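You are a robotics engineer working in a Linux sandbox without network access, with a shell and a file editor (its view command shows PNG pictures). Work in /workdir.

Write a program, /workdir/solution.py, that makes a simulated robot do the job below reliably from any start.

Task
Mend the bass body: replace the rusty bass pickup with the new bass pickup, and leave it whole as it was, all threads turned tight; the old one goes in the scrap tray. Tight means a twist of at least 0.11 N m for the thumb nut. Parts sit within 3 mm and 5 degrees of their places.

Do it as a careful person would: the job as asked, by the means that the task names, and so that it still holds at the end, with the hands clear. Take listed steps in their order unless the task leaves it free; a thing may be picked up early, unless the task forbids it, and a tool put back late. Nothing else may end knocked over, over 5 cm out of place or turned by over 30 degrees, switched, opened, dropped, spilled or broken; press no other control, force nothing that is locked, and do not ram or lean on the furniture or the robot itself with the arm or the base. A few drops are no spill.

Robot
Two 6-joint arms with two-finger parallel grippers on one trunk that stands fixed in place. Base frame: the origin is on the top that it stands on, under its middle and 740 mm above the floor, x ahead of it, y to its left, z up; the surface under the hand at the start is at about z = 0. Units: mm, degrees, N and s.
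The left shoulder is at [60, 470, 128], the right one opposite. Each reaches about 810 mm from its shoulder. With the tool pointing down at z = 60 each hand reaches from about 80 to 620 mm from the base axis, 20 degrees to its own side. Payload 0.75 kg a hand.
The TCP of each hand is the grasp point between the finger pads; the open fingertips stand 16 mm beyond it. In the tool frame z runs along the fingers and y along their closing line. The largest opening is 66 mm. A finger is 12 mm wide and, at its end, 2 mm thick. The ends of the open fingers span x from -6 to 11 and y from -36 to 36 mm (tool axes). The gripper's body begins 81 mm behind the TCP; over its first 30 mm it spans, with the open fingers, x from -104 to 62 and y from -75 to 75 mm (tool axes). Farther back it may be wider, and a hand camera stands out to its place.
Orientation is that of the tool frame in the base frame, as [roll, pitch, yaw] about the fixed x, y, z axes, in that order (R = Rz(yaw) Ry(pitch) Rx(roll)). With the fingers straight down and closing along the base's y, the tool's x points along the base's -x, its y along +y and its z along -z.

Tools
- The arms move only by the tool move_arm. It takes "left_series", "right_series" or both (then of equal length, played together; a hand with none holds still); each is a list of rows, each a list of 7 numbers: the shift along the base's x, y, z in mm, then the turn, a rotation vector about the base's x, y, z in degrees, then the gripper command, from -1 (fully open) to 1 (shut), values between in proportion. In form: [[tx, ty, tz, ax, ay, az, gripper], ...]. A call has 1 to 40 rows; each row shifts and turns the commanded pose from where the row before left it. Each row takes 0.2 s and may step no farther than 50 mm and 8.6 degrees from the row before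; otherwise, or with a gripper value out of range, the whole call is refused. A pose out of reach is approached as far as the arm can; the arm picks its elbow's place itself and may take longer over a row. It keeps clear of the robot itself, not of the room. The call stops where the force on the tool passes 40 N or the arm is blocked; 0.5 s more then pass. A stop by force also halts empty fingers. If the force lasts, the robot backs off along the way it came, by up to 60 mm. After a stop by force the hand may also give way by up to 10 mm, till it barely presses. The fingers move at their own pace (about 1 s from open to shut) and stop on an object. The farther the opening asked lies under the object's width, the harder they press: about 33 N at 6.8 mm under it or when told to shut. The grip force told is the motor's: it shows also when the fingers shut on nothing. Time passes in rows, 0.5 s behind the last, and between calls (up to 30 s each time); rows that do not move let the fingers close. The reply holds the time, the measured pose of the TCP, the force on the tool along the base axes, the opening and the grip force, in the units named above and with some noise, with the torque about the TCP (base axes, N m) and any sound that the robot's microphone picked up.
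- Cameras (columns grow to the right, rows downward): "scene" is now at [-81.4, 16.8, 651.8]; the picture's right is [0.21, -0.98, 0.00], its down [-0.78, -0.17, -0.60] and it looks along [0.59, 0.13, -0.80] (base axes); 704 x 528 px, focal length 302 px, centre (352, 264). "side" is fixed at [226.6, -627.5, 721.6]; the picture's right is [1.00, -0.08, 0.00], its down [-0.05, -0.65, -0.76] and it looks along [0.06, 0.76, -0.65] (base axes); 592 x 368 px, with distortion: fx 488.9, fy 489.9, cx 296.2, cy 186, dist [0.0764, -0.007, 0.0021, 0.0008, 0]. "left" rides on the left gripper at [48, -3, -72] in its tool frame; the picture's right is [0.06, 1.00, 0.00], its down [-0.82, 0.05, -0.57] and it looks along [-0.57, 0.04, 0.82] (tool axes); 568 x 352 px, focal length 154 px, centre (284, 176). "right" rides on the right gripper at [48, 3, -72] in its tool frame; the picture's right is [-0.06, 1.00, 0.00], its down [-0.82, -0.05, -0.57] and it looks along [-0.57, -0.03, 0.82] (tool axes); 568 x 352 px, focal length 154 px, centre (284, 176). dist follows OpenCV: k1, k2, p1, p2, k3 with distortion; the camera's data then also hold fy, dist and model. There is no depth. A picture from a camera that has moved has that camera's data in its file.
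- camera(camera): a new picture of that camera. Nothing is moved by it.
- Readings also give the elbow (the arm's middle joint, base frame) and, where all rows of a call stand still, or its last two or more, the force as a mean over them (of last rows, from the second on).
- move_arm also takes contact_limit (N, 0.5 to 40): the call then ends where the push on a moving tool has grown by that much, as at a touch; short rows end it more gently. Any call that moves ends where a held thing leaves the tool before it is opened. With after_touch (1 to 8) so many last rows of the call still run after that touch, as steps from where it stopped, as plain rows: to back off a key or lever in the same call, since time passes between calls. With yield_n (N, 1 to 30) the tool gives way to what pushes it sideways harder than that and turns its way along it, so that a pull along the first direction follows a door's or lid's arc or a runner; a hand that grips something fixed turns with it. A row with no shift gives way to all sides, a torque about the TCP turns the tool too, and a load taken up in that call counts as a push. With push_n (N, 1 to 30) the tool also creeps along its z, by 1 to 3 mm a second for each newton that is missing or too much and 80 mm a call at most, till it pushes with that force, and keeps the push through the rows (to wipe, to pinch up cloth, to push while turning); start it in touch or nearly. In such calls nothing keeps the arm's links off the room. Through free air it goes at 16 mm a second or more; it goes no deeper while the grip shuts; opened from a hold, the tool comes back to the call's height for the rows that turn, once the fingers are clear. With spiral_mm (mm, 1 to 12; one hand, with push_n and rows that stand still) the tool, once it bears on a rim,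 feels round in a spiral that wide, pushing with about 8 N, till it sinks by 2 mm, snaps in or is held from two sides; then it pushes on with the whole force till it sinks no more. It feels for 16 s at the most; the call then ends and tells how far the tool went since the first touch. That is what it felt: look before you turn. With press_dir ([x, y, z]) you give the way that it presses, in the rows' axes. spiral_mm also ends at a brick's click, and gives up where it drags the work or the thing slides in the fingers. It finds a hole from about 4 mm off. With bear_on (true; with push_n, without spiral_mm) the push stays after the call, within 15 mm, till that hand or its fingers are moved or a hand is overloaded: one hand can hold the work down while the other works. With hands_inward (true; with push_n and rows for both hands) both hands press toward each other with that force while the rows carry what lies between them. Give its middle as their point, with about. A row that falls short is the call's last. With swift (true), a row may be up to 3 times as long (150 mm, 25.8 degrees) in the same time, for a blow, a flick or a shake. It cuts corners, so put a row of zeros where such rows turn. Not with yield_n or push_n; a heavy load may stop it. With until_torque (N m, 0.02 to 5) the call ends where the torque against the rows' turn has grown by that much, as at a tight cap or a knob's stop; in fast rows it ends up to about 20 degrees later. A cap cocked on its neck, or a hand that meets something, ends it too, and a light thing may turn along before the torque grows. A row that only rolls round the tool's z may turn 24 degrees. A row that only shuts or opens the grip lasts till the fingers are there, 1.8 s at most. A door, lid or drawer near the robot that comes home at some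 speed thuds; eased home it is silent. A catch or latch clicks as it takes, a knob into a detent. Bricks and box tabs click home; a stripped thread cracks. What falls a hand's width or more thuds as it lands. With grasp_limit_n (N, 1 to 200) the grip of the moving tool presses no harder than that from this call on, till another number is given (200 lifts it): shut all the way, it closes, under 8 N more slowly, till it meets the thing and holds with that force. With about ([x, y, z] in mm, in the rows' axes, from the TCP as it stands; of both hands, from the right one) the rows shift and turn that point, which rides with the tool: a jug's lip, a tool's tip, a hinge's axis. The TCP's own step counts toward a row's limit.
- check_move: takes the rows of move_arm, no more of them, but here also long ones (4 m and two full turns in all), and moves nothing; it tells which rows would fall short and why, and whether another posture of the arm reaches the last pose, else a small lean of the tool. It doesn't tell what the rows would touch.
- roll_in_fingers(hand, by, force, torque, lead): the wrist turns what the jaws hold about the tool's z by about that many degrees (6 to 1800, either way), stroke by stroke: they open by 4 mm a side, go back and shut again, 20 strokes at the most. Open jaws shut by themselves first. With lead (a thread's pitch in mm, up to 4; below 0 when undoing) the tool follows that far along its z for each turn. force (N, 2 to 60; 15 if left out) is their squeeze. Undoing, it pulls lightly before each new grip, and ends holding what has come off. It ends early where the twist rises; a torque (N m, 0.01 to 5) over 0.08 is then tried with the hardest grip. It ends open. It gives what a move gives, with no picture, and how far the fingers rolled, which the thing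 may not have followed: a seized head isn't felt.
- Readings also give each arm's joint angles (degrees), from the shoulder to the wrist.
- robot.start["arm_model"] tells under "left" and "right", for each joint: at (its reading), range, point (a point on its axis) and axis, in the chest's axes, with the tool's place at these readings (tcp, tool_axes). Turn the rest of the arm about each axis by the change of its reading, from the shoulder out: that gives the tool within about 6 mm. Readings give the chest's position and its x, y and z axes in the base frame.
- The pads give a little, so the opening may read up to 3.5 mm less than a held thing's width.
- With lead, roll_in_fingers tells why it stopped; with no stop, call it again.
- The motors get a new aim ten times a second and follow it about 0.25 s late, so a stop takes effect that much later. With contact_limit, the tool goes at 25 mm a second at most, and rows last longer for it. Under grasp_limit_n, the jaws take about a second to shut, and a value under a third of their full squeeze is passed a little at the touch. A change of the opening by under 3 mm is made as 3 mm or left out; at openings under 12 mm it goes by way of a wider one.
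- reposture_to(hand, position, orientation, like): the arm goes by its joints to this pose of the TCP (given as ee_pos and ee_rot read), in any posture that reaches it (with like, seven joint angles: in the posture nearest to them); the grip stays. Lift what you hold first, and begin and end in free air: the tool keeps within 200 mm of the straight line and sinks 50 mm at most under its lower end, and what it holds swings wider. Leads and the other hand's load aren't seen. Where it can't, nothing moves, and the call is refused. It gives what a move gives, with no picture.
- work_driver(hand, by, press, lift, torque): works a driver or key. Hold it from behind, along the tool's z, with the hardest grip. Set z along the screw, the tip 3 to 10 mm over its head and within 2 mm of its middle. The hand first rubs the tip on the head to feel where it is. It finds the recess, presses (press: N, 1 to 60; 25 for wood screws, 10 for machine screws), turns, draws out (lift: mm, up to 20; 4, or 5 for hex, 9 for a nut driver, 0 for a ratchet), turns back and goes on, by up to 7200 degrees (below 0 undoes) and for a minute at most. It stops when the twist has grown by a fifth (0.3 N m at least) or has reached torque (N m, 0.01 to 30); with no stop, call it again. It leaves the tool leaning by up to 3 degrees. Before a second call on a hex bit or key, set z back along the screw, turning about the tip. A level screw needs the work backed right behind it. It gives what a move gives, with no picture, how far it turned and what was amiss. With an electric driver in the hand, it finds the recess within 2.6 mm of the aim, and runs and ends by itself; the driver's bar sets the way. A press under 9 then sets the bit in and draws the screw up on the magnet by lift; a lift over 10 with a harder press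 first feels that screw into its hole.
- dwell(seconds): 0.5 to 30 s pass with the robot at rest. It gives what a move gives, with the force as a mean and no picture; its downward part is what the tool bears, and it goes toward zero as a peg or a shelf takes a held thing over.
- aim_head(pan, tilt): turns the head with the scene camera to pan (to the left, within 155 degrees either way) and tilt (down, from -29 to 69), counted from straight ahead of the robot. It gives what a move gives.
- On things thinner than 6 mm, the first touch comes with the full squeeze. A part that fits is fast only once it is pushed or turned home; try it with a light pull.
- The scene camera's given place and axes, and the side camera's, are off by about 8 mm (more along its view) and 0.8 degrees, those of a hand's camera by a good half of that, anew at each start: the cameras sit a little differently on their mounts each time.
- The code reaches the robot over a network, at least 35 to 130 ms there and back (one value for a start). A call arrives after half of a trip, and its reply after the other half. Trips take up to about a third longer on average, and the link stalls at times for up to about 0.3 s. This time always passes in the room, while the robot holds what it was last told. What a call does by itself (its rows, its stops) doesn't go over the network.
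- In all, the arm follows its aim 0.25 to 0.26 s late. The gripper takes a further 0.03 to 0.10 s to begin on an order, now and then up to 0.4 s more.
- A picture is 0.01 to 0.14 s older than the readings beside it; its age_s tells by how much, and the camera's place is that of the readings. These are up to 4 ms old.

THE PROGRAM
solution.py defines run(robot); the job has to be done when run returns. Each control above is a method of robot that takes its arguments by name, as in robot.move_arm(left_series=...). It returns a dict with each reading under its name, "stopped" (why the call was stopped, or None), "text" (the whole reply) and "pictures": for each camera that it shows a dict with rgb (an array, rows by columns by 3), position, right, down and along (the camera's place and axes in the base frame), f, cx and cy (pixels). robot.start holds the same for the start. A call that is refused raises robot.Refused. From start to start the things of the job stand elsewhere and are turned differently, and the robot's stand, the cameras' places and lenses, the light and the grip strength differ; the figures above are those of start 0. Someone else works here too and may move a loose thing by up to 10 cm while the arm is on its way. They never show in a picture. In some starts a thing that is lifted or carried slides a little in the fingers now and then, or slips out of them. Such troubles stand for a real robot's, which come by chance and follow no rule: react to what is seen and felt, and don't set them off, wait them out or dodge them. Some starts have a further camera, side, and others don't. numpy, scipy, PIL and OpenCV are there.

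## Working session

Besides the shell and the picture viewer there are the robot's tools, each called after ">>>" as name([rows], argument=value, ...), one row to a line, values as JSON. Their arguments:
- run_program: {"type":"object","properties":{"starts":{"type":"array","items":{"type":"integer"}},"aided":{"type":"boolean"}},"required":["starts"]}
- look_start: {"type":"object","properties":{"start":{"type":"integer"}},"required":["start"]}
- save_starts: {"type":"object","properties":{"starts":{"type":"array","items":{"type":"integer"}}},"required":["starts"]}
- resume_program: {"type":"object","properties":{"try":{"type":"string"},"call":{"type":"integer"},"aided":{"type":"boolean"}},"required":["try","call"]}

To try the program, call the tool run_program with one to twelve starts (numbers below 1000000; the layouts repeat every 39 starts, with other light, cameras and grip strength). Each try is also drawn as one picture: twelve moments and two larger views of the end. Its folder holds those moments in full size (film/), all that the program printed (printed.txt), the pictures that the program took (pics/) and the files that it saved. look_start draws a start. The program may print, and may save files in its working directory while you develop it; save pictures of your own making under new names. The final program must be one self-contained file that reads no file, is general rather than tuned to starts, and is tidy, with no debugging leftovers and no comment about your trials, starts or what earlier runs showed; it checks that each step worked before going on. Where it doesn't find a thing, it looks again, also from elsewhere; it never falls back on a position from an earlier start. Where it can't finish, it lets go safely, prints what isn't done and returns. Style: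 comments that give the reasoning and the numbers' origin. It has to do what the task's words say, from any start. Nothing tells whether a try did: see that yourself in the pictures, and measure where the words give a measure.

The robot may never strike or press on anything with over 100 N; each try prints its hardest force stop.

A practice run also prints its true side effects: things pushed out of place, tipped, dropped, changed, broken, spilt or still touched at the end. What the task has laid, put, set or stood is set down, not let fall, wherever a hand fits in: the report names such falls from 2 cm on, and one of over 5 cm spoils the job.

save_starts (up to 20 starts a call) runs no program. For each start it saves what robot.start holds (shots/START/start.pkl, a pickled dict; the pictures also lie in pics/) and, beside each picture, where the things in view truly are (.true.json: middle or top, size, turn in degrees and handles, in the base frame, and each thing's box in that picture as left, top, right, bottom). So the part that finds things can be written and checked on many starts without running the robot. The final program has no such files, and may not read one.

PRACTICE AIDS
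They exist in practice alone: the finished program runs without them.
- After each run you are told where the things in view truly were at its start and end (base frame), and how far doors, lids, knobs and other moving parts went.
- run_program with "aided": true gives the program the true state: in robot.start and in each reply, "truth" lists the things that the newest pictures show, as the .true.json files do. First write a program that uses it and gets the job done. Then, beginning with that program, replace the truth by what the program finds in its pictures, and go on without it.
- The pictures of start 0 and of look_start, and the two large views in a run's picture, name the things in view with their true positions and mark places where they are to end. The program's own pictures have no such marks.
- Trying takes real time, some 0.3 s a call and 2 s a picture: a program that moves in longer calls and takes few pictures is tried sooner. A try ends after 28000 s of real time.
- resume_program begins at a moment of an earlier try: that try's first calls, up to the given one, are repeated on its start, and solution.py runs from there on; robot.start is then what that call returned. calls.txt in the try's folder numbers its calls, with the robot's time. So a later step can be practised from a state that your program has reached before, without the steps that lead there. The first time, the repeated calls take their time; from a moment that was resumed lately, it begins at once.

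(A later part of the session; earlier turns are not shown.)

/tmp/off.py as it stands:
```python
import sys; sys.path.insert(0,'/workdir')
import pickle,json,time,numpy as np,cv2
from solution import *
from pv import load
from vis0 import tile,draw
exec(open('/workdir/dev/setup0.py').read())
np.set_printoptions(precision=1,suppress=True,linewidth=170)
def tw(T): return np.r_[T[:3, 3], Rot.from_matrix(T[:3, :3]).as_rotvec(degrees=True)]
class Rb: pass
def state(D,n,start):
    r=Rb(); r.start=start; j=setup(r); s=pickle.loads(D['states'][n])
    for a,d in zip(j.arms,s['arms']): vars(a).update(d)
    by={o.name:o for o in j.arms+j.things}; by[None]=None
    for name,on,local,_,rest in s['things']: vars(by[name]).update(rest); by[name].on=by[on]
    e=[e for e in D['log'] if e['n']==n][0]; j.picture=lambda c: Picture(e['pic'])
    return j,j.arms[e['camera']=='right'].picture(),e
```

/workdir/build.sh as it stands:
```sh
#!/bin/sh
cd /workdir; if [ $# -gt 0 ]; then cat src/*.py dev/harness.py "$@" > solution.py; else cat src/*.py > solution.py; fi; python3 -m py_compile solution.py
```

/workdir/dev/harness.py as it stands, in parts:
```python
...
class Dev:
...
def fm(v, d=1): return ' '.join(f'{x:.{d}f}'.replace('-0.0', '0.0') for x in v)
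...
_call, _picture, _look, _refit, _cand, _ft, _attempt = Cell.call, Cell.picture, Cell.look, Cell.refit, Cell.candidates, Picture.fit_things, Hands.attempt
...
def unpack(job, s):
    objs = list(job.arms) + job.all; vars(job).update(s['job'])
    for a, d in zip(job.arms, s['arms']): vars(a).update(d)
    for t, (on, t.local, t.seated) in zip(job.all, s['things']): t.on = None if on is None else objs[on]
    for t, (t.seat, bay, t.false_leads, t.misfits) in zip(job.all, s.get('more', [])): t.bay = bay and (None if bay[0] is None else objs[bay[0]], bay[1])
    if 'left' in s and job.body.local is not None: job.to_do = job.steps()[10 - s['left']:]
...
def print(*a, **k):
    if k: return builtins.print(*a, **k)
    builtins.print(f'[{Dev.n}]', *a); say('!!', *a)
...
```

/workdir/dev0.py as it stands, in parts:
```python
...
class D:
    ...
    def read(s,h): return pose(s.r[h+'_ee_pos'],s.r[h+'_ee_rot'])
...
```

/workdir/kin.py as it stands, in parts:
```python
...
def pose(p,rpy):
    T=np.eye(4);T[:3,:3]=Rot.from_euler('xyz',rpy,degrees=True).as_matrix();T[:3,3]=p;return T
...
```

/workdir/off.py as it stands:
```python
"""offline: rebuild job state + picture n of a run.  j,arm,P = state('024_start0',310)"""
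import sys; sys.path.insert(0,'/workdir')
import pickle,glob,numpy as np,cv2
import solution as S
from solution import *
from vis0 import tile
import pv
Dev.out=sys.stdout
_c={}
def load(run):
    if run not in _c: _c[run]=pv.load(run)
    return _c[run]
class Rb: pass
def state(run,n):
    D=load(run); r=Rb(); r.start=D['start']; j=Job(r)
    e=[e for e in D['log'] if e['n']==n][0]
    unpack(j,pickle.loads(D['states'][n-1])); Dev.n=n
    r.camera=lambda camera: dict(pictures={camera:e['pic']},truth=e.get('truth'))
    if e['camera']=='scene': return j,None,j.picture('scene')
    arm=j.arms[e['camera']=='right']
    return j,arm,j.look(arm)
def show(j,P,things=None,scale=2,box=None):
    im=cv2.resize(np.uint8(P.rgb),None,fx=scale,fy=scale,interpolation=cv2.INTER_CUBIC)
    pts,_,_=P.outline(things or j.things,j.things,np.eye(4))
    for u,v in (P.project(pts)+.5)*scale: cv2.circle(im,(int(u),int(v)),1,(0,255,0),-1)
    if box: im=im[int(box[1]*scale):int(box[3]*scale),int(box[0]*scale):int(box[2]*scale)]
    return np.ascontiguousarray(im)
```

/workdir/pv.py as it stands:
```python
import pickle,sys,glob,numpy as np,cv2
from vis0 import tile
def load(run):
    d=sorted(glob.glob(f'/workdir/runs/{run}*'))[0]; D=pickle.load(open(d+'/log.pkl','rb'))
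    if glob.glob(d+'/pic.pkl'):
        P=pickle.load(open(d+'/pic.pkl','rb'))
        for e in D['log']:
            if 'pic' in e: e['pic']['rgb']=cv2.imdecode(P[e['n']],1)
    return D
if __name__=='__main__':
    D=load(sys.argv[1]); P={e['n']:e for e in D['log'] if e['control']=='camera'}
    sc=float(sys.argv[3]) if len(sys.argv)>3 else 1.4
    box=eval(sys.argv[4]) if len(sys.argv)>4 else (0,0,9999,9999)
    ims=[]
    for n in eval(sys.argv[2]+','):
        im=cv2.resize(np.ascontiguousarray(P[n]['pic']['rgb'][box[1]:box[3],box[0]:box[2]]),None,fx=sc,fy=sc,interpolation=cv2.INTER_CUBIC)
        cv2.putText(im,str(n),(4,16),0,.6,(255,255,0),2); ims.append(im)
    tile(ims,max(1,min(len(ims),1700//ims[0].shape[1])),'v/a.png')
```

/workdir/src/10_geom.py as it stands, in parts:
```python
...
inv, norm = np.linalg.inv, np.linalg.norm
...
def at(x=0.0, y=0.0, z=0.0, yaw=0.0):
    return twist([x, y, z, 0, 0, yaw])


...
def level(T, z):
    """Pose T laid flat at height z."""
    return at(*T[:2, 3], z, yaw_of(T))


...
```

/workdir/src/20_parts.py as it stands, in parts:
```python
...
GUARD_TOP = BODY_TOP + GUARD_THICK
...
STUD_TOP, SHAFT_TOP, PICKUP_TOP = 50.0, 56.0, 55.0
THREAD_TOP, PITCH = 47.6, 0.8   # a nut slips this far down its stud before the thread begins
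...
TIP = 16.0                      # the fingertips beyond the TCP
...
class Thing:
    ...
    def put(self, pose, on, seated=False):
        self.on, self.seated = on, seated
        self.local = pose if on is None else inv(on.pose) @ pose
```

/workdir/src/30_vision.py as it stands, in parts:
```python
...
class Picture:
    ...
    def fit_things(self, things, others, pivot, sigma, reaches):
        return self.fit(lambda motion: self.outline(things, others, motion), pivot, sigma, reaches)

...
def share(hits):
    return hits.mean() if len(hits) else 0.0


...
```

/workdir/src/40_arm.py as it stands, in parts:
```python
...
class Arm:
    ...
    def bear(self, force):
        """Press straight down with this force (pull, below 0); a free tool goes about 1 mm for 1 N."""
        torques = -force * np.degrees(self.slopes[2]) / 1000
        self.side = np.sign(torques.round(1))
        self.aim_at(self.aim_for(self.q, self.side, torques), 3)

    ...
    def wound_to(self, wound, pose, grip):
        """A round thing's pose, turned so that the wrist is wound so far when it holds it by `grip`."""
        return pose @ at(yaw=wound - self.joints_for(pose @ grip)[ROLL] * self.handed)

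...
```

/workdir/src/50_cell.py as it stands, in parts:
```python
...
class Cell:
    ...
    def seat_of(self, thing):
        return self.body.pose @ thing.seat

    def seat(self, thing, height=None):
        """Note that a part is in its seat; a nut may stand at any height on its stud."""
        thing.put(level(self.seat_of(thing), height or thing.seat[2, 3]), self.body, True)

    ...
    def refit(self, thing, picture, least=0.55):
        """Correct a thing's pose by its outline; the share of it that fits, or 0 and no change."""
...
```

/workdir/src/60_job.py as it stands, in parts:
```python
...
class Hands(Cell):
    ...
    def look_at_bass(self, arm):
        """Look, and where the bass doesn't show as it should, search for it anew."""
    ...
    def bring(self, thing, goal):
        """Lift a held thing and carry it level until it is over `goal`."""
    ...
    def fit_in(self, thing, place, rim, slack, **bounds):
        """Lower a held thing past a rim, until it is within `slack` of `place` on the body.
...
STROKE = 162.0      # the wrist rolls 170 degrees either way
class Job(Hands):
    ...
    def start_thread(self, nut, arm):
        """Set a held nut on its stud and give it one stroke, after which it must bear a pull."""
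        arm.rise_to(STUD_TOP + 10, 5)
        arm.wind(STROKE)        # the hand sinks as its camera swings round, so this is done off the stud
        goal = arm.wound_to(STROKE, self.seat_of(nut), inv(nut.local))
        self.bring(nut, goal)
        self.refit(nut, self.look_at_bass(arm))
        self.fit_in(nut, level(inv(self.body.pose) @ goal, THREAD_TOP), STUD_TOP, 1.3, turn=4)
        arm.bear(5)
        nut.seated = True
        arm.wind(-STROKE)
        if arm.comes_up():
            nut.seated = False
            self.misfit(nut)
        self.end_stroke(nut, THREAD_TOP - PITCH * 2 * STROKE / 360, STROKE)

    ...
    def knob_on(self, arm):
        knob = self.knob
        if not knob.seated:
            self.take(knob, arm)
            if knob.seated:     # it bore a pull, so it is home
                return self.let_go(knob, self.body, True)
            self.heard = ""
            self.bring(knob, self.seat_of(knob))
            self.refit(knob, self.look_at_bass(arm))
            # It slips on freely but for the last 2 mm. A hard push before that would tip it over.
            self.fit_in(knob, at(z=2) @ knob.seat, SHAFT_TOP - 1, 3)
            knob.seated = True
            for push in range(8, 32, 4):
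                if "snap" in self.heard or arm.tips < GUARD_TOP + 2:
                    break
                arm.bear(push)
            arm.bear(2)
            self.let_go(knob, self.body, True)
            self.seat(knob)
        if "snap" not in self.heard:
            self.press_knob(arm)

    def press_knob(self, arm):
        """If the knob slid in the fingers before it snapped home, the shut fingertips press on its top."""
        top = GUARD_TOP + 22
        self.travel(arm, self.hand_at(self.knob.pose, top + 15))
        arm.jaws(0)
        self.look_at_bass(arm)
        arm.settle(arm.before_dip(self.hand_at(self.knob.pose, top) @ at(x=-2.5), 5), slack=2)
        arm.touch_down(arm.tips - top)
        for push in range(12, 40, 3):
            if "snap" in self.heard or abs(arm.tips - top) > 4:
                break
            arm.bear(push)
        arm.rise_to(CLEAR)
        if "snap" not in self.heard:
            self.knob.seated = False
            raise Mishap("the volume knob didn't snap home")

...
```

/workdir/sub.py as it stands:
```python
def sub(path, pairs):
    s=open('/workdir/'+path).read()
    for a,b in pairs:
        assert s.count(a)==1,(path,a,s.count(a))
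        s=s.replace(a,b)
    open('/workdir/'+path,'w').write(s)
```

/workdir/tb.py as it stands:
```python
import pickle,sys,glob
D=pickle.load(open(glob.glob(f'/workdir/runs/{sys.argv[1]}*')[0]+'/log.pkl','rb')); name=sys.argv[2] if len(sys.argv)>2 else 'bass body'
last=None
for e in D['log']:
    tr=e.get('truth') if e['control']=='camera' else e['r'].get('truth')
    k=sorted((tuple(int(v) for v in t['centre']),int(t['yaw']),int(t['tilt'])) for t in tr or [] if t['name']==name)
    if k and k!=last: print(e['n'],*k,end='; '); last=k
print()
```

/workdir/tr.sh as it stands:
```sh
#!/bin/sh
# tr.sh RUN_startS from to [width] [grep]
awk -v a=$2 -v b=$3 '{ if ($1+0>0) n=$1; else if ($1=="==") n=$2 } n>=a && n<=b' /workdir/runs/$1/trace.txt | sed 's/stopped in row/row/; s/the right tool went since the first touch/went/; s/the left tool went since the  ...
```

View /workdir/v/a.png

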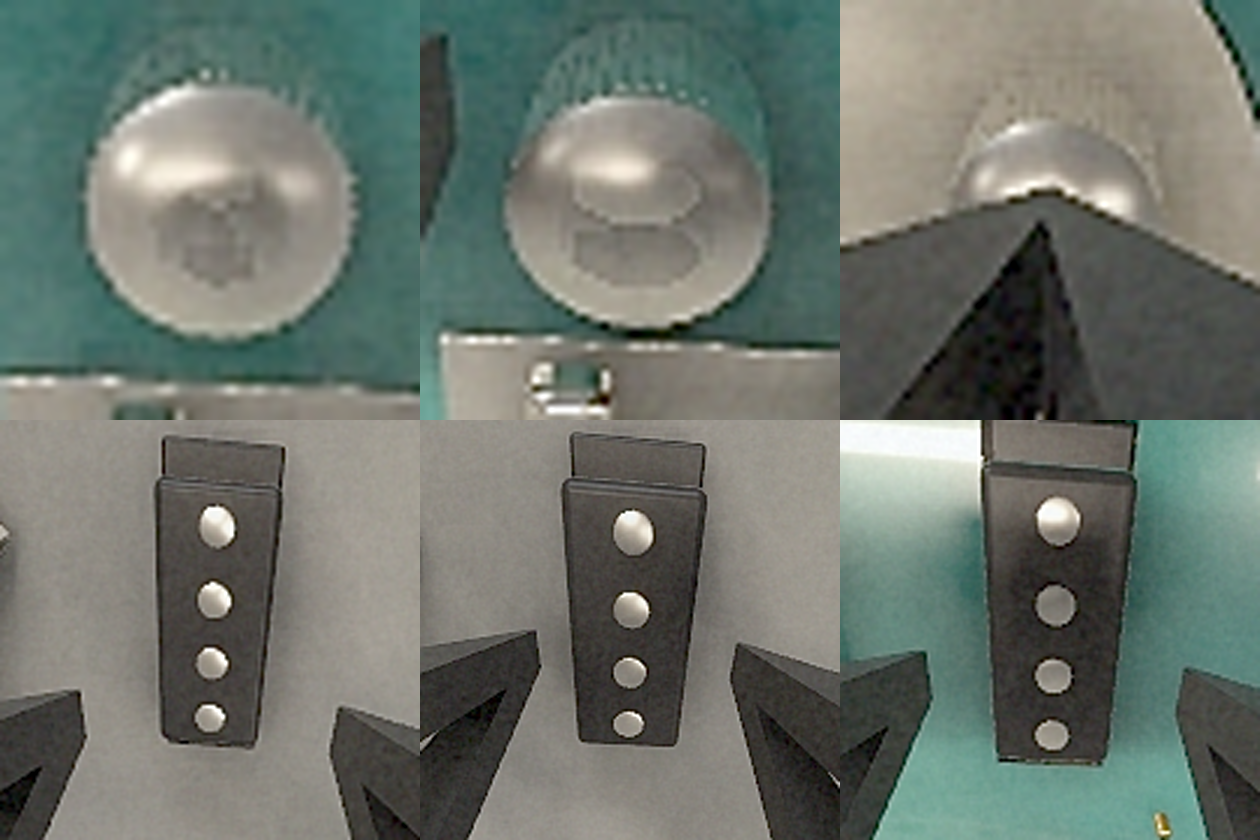

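```bash
cd /workdir; python3 - <<'E'
from sub import sub
sub('src/60_job.py',[
('''        goal = arm.wound_to(STROKE, self.seat_of(nut), inv(nut.local))
        self.bring(nut, goal)
        self.refit(nut, self.look_at_bass(arm))
        self.fit_in(nut, level(inv(self.body.pose) @ goal, THREAD_TOP), STUD_TOP, 1.3, turn=4)
''','''        place = inv(self.body.pose) @ arm.wound_to(STROKE, self.seat_of(nut), inv(nut.local))
        self.bring(nut, self.body.pose @ place)
        self.refit(nut, self.look_at_bass(arm))
        self.fit_in(nut, level(place, THREAD_TOP), STUD_TOP, 1.3, turn=4)
'''),
('''            for push in range(8, 32, 4):
                if "snap" in self.heard or arm.tips < GUARD_TOP + 2:
                    break
                arm.bear(push)
''','''            for push in (8, 12, 16):        # from 20 N on, it would slide and turn in the fingers
                if "snap" not in self.heard:
                    arm.bear(push)
'''),
('"""If the knob slid in the fingers before it snapped home, the shut fingertips press on its top."""','"""A knob that needs more than the grip can pass on is pressed home with the shut fingertips."""'),
])
E
./tr.sh 033_start23 311 335 140; python3 tb.py 033_start23 "bass pickup" | sed 's/((33[0-9], -[67][0-9], 42), -[89][0-9], 0)//g' | cut -c1-900; grep -h "refit" runs/03[13]_*/trace.txt | awk '{ s=$0; sub(/.*\[/,"",s); split(s,a," "); m=sqrt(a[1]^2+a[2]^2+a[3]^2); if (m>3.5 && $3!="scrap") print }' | cut -c1-80 | head -40
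```

```text
311   look [] UNSURE
311   refit new pickup [0.8 -0.1 -0.2 -0.2 -0.9 -0.1] 109/121 
312 L take.settle [-126.7 286.0 14.3|-0.7 -0.2 14.3] F[2 -3 -0] g49.3 
313 L take.settle [-126.6 285.3 13.6|-0.9 -0.1 14.2] F[2 -2 -1] g49.3 
314 L take.settle [-126.5 284.7 14.1|-1.4 -0.2 13.7] F[0 0 -2] g49.3 
315 L take.jaws [-126.2 284.4 14.4|-1.5 -0.1 13.7] F[1 0 1] g33.3 
316 L rise_to.go *[-125.3 285.1 36.5|-1.1 -0.2 14.1] F[-1 1 -0] g0.0 row 9: the held thing left the tool!
!! the new pickup slipped out of the fingers; trying again
317 L back_off.jaws [-126.1 284.8 52.7|-1.6 -0.1 13.7] F[-0 1 -0] g32.0 
318 L rise_to.go [-125.6 285.2 86.4|-1.7 -0.2 13.8] F[-1 -0 -2] g32.0 
319 L travel.go [-111.2 285.0 92.1|0.2 -0.5 -0.4] F[-2 2 -1] g49.0 
320   look [] UNSURE
320   cand new pickup [202 258 0 15]
320   refit new pickup [0.9 0.3 -2.8 0.3 0.5 1.5] 123/132 
320   refit new pickup [-1.8 1.6 -2.8 0.3 0.5 1.9] 123/132 
321 L take.go [-127.9 287.1 32.9|0.5 -0.5 16.0] F[-0 1 2] g49.0 
322   look [] UNSURE
322   refit new pickup [0.9 -0.3 0.7 0.1 -1.7 -0.1] 110/121 
323 L take.go [-125.9 286.7 15.7|-1.2 -0.4 16.1] F[0 -1 2] g49.0 
324   look [] UNSURE
324   refit new pickup [-0.3 -0.1 0.6 0.1 0.3 0.0] 107/121 
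325 L take.jaws [-126.4 287.3 14.7|-1.0 -0.5 15.9] F[1 -0 7] g33.3 
326 L rise_to.go *[-128.2 286.9 86.3|-0.8 -0.3 15.5] F[0 -1 -3] g33.3 
327 L bring.go *[1.6 39.6 88.6|-0.4 0.7 0.0] F[-4 6 -3] g33.3 
328   look [-0.2 0.4 0.1 -0.2 0.0 0.0] 194/200 
328   refit new pickup [-0.5 0.0 0.4 -0.2 0.5 -0.1] 93/107 
329 L fit_in.go *[-0.2 40.5 49.7|0.0 0.4 -0.3] F[1 -0 -0] g33.3 
330   look [0.1 -0.1 -0.1] 144/150 
330   refit new pickup [-0.3 -0.3 0.3 -0.6 0.4 -0.1] 93/107 
331 L fit_in.settle *[0.4 39.8 45.2|-0.3 0.9 0.2] F[2 -3 0] g33.3 
332 L fit_in.dip *[-0.7 40.7 38.7|0.0 0.6 -0.1] F[-1 2 1] g33.3 
333 L fit_in.bear *[-0.6 40.6 34.8|-0.1 0.6 -0.2] F[0 -0 0] g33.3 
334 L fit_in.bear *[-0.5 40.7 32.5|0.0 0.5 -0.2] F[2 -2 1] g33.3 
335 L fit_in.bear *[-0.6 40.5 29.4|0.0 0.5 -0.2] F[2 -2 1] g33.3 
1 ((208, 253, 14), 104, 0) ; 222 ((208, 253, 14), 104, 0) ; 316 ((207, 255, 14), 106, 0) ; 326 ((205, 255, 101), 106, 0) ; 327  ((335, 9, 103), 90, 1); 328  ((336, 9, 103), 90, 1); 329 ((334, 10, 64), 90, 1) ; 331  ((335, 9, 59), 90, 0); 332 ((334, 10, 52), 90, 0) ; 333 ((334, 10, 48), 90, 0) ; 334 ((334, 10, 46), 90, 0) ; 335 ((334, 10, 43), 90, 0) ; 336 ((334, 10, 42), 90, 0) ; 354  ((334, 9, 42), 90, 0); 404  ((334, 8, 42), 90, 0); 431  ((333, 7, 42), 90, 0); 470  ((332, 6, 42), 90, 0); 
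399   refit new pickup [2.2 -0.4 -3.4 -1.0 -1.7 0.1] 92/101 
311   refit new pickup [1.3 0.0 -3.5 0.0 0.6 3.6] 118/132 
372   refit thumb nut [1.2 1.3 4.3 0.0 0.0 0.0] 20/22 
31   refit volume knob [-2.0 -0.3 5.0 0.0 0.0 0.0] 17/28 
306   refit new pickup [2.6 6.4 -4.0 1.6 0.2 -0.6] 128/136 
308   refit new pickup [-0.4 -5.2 2.1 -1.3 -0.3 0.4] 124/127 
303   refit new pickup [0.5 1.4 -3.7 0.6 0.4 1.4] 114/123 
345   refit new pickup [2.4 -0.3 -2.8 -0.3 -1.4 -0.1] 96/102 
303   refit new pickup [0.0 2.6 -3.6 1.2 0.9 1.4] 107/124 
344   refit pickguard [0.0 -0.3 -6.9 -0.2 0.0 0.1] 150/158 
348   refit pickguard [0.8 -0.4 -6.2 -1.7 -2.5 -0.1] 162/162 
288   refit new pickup [-5.8 1.7 1.8 -0.9 0.4 -0.5] 126/127 
308   refit new pickup [-0.2 0.2 -3.9 0.4 0.9 0.0] 103/111 
354   refit thumb nut [3.4 0.9 0.1 0.0 0.0 0.0] 34/40 
366   refit thumb nut [0.8 0.6 3.8 0.0 0.0 0.0] 20/23 
315   refit new pickup [2.1 0.3 -3.6 -1.1 0.0 -3.0] 99/111 
329   refit new pickup [3.4 2.4 -4.5 1.1 -0.3 -2.9] 107/108 
371   refit thumb nut [1.4 0.8 5.2 0.0 0.0 0.0] 20/22 
320   refit new pickup [-1.8 1.6 -2.8 0.3 0.5 1.9] 123/132 
298   refit new pickup [2.0 -0.3 -3.0 0.0 -0.7 -1.7] 121/127 
```

```bash
cd /workdir; grep -E "refit thumb nut \[[^ ]+ [^ ]+ -?[2-9]\.|refit pickguard \[[^ ]+ [^ ]+ -?[3-9]\." runs/03[13]_*/trace.txt | cut -c1-110; for d in runs/031_start* runs/033_start*; do echo -n "$(basename $d | cut -c10-): "; grep -E 'start_thread.bear|fit_in.feel.*g1[67]\.|fit_in.dip.*g1[67]\.' $d/trace.txt | sed -E 's/^([0-9]+) ([LR]) [a-z_]*\.(.)[a-z]* \*?\[([^ ]+) ([^ ]+) ([^|]+)\|.*F\[[^ ]+ [^ ]+ ([^]]+)\].*/\2\3 \4,\5,\6@\7;/' | tr '\n' ' '; echo; done
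```

```text
runs/031_start12/trace.txt:372   refit thumb nut [1.2 1.3 4.3 0.0 0.0 0.0] 20/22 
runs/031_start13/trace.txt:366   refit thumb nut [0.3 0.5 2.2 0.0 0.0 0.0] 18/23 
runs/031_start14/trace.txt:364   refit thumb nut [0.5 0.5 2.8 0.0 0.0 0.0] 22/22 
runs/031_start6/trace.txt:372   refit thumb nut [1.4 1.6 2.5 0.0 0.0 0.0] 23/26 
runs/031_start8/trace.txt:382   refit thumb nut [0.7 0.7 2.1 0.0 0.0 0.0] 18/22 
runs/031_start9/trace.txt:344   refit pickguard [0.0 -0.3 -6.9 -0.2 0.0 0.1] 150/158 
runs/031_start9/trace.txt:348   refit pickguard [0.8 -0.4 -6.2 -1.7 -2.5 -0.1] 162/162 
runs/033_start19/trace.txt:366   refit thumb nut [0.8 0.6 3.8 0.0 0.0 0.0] 20/23 
runs/033_start20/trace.txt:383   refit thumb nut [0.9 0.8 2.6 0.0 0.0 0.0] 24/24 
runs/033_start22/trace.txt:371   refit thumb nut [1.4 0.8 5.2 0.0 0.0 0.0] 20/22 
runs/033_start23/trace.txt:237   refit thumb nut [0.7 0.0 -2.2 0.0 0.0 0.0] 23/23 
10: Rd -70.7,-76.9,48.4@8; Rb -70.7,-76.9,48.4@13; Ld 67.5,81.8,47.5@5; Lb 67.5,81.8,47.4@12; 
12: Rd -72.1,-76.8,50.1@9; Rf -70.8,-76.4,47.3@1; Rb -70.8,-76.4,47.3@14; Ld 68.5,81.9,48.7@6; Lb 68.6,81.9,48.6@13; 
13: Rd -72.3,-77.1,48.3@6; Rb -72.3,-77.2,48.3@10; Ld 67.7,81.0,47.9@4; Lb 67.7,81.0,47.8@8; 
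14: Rd -72.7,-78.4,51.8@10; Rf -72.5,-76.2,49.2@2; Rb -72.6,-76.2,49.1@11; Ld 68.2,81.5,49.8@4; Lb 67.5,81.7,47.4@8; 
4: Rd -71.6,-76.6,51.7@13; Rf -69.8,-77.5,49.1@-1; Rb -69.8,-77.5,49.1@11; Ld 67.8,81.3,49.2@1; Lb 67.9,82.0,47.3@3; 
6: Rd -72.4,-77.6,50.8@14; Rf -71.1,-77.7,48.1@0; Rb -71.1,-77.8,48.2@10; Ld 67.9,81.5,48.2@4; Lb 67.8,81.5,48.2@12; 
8: Rd -72.4,-76.5,52.2@15; Rf -70.2,-76.7,49.4@-0; Rb -70.1,-76.7,49.3@10; Ld 67.2,81.4,51.3@8; Lf 68.5,81.8,48.4@4; Lb 68.6,81.9,48.4@9; 
9: Rd -71.9,-77.2,48.8@9; Rb -71.9,-77.2,48.8@9; Ld 66.9,81.5,45.4@1; Lb 66.5,81.5,44.1@11; 
15: Rd -72.2,-77.2,49.0@4; Rb -71.7,-77.5,46.8@11; Ld 68.9,81.5,50.0@6; Lb 68.6,82.1,47.4@8; 
16: Rd -71.3,-78.6,50.7@12; Rf -71.7,-76.9,47.7@1; Rb -71.7,-76.9,47.6@12; Ld 66.8,81.9,49.3@0; Lb 67.8,82.4,47.1@7; 
17: Rd -72.2,-77.1,51.2@8; Rf -70.6,-78.5,48.5@-1; Rb -70.6,-78.5,48.5@9; Ld 67.4,81.9,51.4@7; Lf 67.8,82.4,48.3@1; Lb 67.8,82.5,48.2@10; 
18: Rd -71.4,-76.5,49.9@6; Rb -71.2,-76.8,48.0@12; Ld 68.8,81.4,49.7@-0; Lb 68.7,82.5,46.4@5; 
19: Rd -72.0,-76.8,50.8@8; Rf -70.3,-78.2,47.9@2; Rb -70.3,-78.3,48.1@14; Ld 68.8,81.0,49.3@1; Lb 68.5,81.3,48.1@5; 
20: Rd -70.2,-78.1,50.1@6; Rb -70.7,-77.7,48.2@12; Ld 67.9,81.8,47.8@5; Lb 67.9,81.8,47.7@13; 
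21: Rd -71.7,-77.1,50.8@9; Rf -70.4,-76.5,48.0@1; Rb -70.5,-76.4,47.8@10; Ld 62.8,83.9,52.7@6; Lf 52.8,92.1,45.4@2; Ld 67.9,82.5,51.8@6; Lf 69.1,81.7,48.9@2; Lb 69.0,81.7,48.9@7; 
22: Rd -71.9,-76.5,52.3@12; Rf -69.9,-77.0,49.7@7; Rf -69.9,-77.0,49.8@1; Rb -70.0,-77.0,49.7@14; Ld 69.0,81.7,50.3@6; Lf 67.8,82.0,49.7@6; Lf 67.8,81.8,49.6@3; Lb 67.9,81.9,49.6@11; 
23: Rd -71.2,-77.8,46.7@8; Rb -71.1,-77.8,46.7@12; Ld 66.4,82.3,51.5@3; Lf 69.0,82.0,48.8@-5; Lb 68.9,81.9,48.6@13; 
24: Rd -71.6,-77.2,51.4@14; Rf -70.7,-77.2,48.8@1; Rb -70.6,-77.2,48.8@12; Ld 67.6,81.3,51.5@7; Lf 68.9,81.9,48.6@3; Lb 68.9,82.0,48.7@11; 
```

```bash
cd /workdir; ./build.sh dev/none.py; cat > /tmp/t7.py <<'E'
import sys; sys.path.insert(0,'/workdir')
from off import *
import builtins,io,re,glob
np.set_printoptions(precision=1,suppress=True,linewidth=200)
Dev.out=io.StringIO()
res={}
for d in sorted(glob.glob('runs/033_start*')):
    run=d[5:]; L=open(d+'/trace.txt').read().splitlines(); D=load(run)
    for i,l in enumerate(L):
        if 'start_thread.bear' not in l and not ('knob_on.bear' in l and 'knob_on.bear' not in L[i-1]): continue
        n=int(l.split()[0]); k=i
        while 'take.jaws' not in L[k]: k-=1
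        pics=[int(x.split()[0]) for x in L[k:i] if 'refit' in x][:2]
        j,arm,P=state(run,pics[0]); t=arm.load; loc={'none':t.local.copy()}
        for nm,sig in [('x',[1,.3,0,0,0,0]),('now',[.7,.3,3,0,0,0])]:
            local=loc['none']
            for p in pics:
                j,arm,P=state(run,p); t=arm.load; t.local=local
                m,h=P.fit_things([t],j.things,arm.pose@at(z=TIP),sig,(8,5,3,2,2))
                if share(h)>.55 and h.sum()>12: t.put(m@t.pose,arm); local=t.local
            loc[nm]=local
        unpack(j,pickle.loads(D['states'][n])); goal=t.seat[:3,3]+[0,0,5.1 if t is not j.knob else 1.3]
        key=t.name[0]+arm.name[0]; o=[]
        for nm,local in loc.items():
            e=(inv(j.body.pose)@arm.pose@local)[:3,3]-goal; res.setdefault((key,nm),[]).append(e); o.append(f'{nm}{e}')
        builtins.print(run[9:],key,*o,'dx',round((loc['x']-loc['none'])[0,3],1))
for k,v in sorted(res.items()): builtins.print(k,np.mean(v,0),np.std(v,0))
E
python3 /tmp/t7.py
```

```text
15 tr none[ 0.5 -0.1 -0.5] x[ 0.5 -0.1 -0.5] now[ 0.3 -0.3 -0.8] dx -0.0
15 tl none[ 0.5  0.7 -0.1] x[ 0.5  1.  -0.1] now[ 0.5  1.  -0.2] dx -0.2
15 vl none[-1.   0.7  1.3] x[-1.1  0.7  1.3] now[-0.   0.8 -0.2] dx 0.0
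16 tr none[ 0.1 -0.   1.1] x[0.8 0.7 1.1] now[0.3 0.3 0. ] dx 1.0
16 tl none[-0.2  1.2 -0. ] x[-0.2  1.1 -0. ] now[-0.3  1.3 -0.5] dx 0.2
16 vl none[-1.2  1.2  0.8] x[-1.4  1.3  0.8] now[-0.3  1.3 -0.7] dx 0.3
17 tr none[ 1.  -1.7 -1.1] x[ 0.3 -2.1 -1.1] now[ 1.4 -1.3  0.9] dx -0.7
17 tl none[-0.5  1.8 -0.1] x[-0.4  1.7 -0.1] now[-0.3  1.4  0.6] dx 0.2
17 vl none[-1.5  0.7  1.2] x[-1.5  0.7  1.2] now[-0.4  0.9 -0.4] dx 0.0
18 tr none[1.4 1.  0.6] x[0.9 0.5 0.6] now[0.8 0.4 0.4] dx -0.7
18 tl none[ 0.8  1.1 -0.4] x[ 0.7  0.9 -0.4] now[ 0.6  1.4 -1.2] dx 0.1
18 vl none[-0.8  1.   2. ] x[-1.3  1.2  2. ] now[0.1 1.1 0.1] dx 0.5
19 tr none[ 1.  -1.7 -3.1] x[ 1.  -1.7 -3.1] now[ 1.7 -1.1  0.5] dx 0.0
19 tl none[0.4 0.5 0.1] x[0.3 0.3 0.1] now[0.4 0.2 0.5] dx 0.1
19 vl none[-0.5 -0.5  1.2] x[-0.3 -0.3  1.2] now[ 0.  -0.3  0.7] dx -0.2
20 tr none[ 0.4 -1.3 -2. ] x[-0.2 -1.7 -2.1] now[ 1.3 -0.5  0.6] dx -0.7
20 tl none[ 0.   0.7 -0.4] x[-0.3  0.9 -0.4] now[-0.2  0.7  0.1] dx -0.3
20 vl none[-0.3  0.4  1.1] x[-0.9  0.4  1.1] now[ 0.1  0.5 -0.2] dx 0.6
21 tr none[1.6 0.7 0.1] x[1.5 0.7 0.1] now[1.5 0.8 0.2] dx -0.1
21 tl none[ 0.7  1.1 -0.4] x[ 0.6  1.4 -0.4] now[1.1 0.4 1.6] dx -0.3
21 vl none[-1.7  0.8  1.8] x[-1.6  1.   1.8] now[-0.8  1.   0.6] dx -0.1
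22 tr none[ 0.5 -1.  -3.6] x[ 0.5 -1.  -3.6] now[2.  0.2 2.1] dx 0.0
22 tl none[-0.4  1.   1. ] x[-0.4  1.3  1. ] now[-0.2  0.8  2. ] dx -0.3
22 vl none[-0.7 -0.3  1.7] x[-1.3 -0.2  1.7] now[-1.5 -0.2  2. ] dx 0.6
23 tr none[ 1.3 -0.3  0.3] x[ 1.4 -0.2  0.3] now[ 0.9 -0.6 -0.9] dx 0.2
23 tl none[0.8 1.  0.6] x[0.7 1.1 0.6] now[0.8 0.8 1. ] dx -0.1
23 vl none[-0.6 -0.5  1.5] x[-0.8 -0.5  1.5] now[ 0.6 -0.4 -0.2] dx 0.2
24 tr none[ 1.4 -0.1  0.7] x[ 1.1 -0.3  0.7] now[ 1.4 -0.   1.2] dx -0.3
24 tl none[0.8 0.3 1.1] x[0.8 1.  1.1] now[0.8 0.9 1.1] dx -0.6
24 vl none[-1.   0.4  1.5] x[-1.   0.4  1.5] now[-0.1  0.4  0.2] dx 0.0
('tl', 'none') [0.3 0.9 0.1] [0.5 0.4 0.5]
('tl', 'now') [0.3 0.9 0.5] [0.5 0.4 0.9]
('tl', 'x') [0.2 1.1 0.1] [0.5 0.3 0.5]
('tr', 'none') [ 0.9 -0.5 -0.8] [0.5 0.9 1.6]
('tr', 'now') [ 1.2 -0.2  0.4] [0.5 0.6 0.8]
('tr', 'x') [ 0.8 -0.5 -0.8] [0.5 1.  1.6]
('vl', 'none') [-0.9  0.4  1.4] [0.4 0.6 0.3]
('vl', 'now') [-0.2  0.5  0.2] [0.6 0.6 0.7]
('vl', 'x') [-1.1  0.5  1.4] [0.4 0.6 0.3]
```

```bash
cd /workdir; cat > dev/drop.py <<'E'

import random
DROP_STEPS, DROP_P = range(10), 0.5
plan = {}
def hook(job, control, a):
    if control != 'move_arm': return None
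    if Dev.n < 3: plan.clear()
    name = 'left' if 'left_series' in a else 'right'; arm = job.arms[name == 'right']; t = arm.load
    step = 10 - len(job.to_do); st = [f.name for f in traceback.extract_stack()]
    if not t or t.seated or 'bring' not in st or step not in DROP_STEPS: return None
    if step not in plan: plan[step] = random.choice(['rise', 'go', 'go']) if random.random() < DROP_P else None
    if plan[step] != ('rise' if 'rise_to' in st else 'go'):
        if plan[step] == 'rise': plan[step] = 'go'
        else: return None
    plan[step] = None
    rows = a[name + '_series']; k = random.randint(max(1, len(rows) // 2 if 'rise_to' in st else 1), max(1, len(rows) - 2))
    o = 1 - 2 * (t.width + 10) / 66
    _call(job, control, **{name + '_series': rows[:k]}); Dev.n += 1
    r = dict(_call(job, control, **{name + '_series': [[0] * 6 + [o]] * 5 + [[0] * 6 + [1]] * 6}))
    r['stopped'] = 'the held thing left the tool'; print('DROP', t.name, 'at', fm((inv(job.body.pose) @ t.pose)[:3, 3], 0))
    return r
E
./build.sh dev/drop.py
```

```text
(no output)
```

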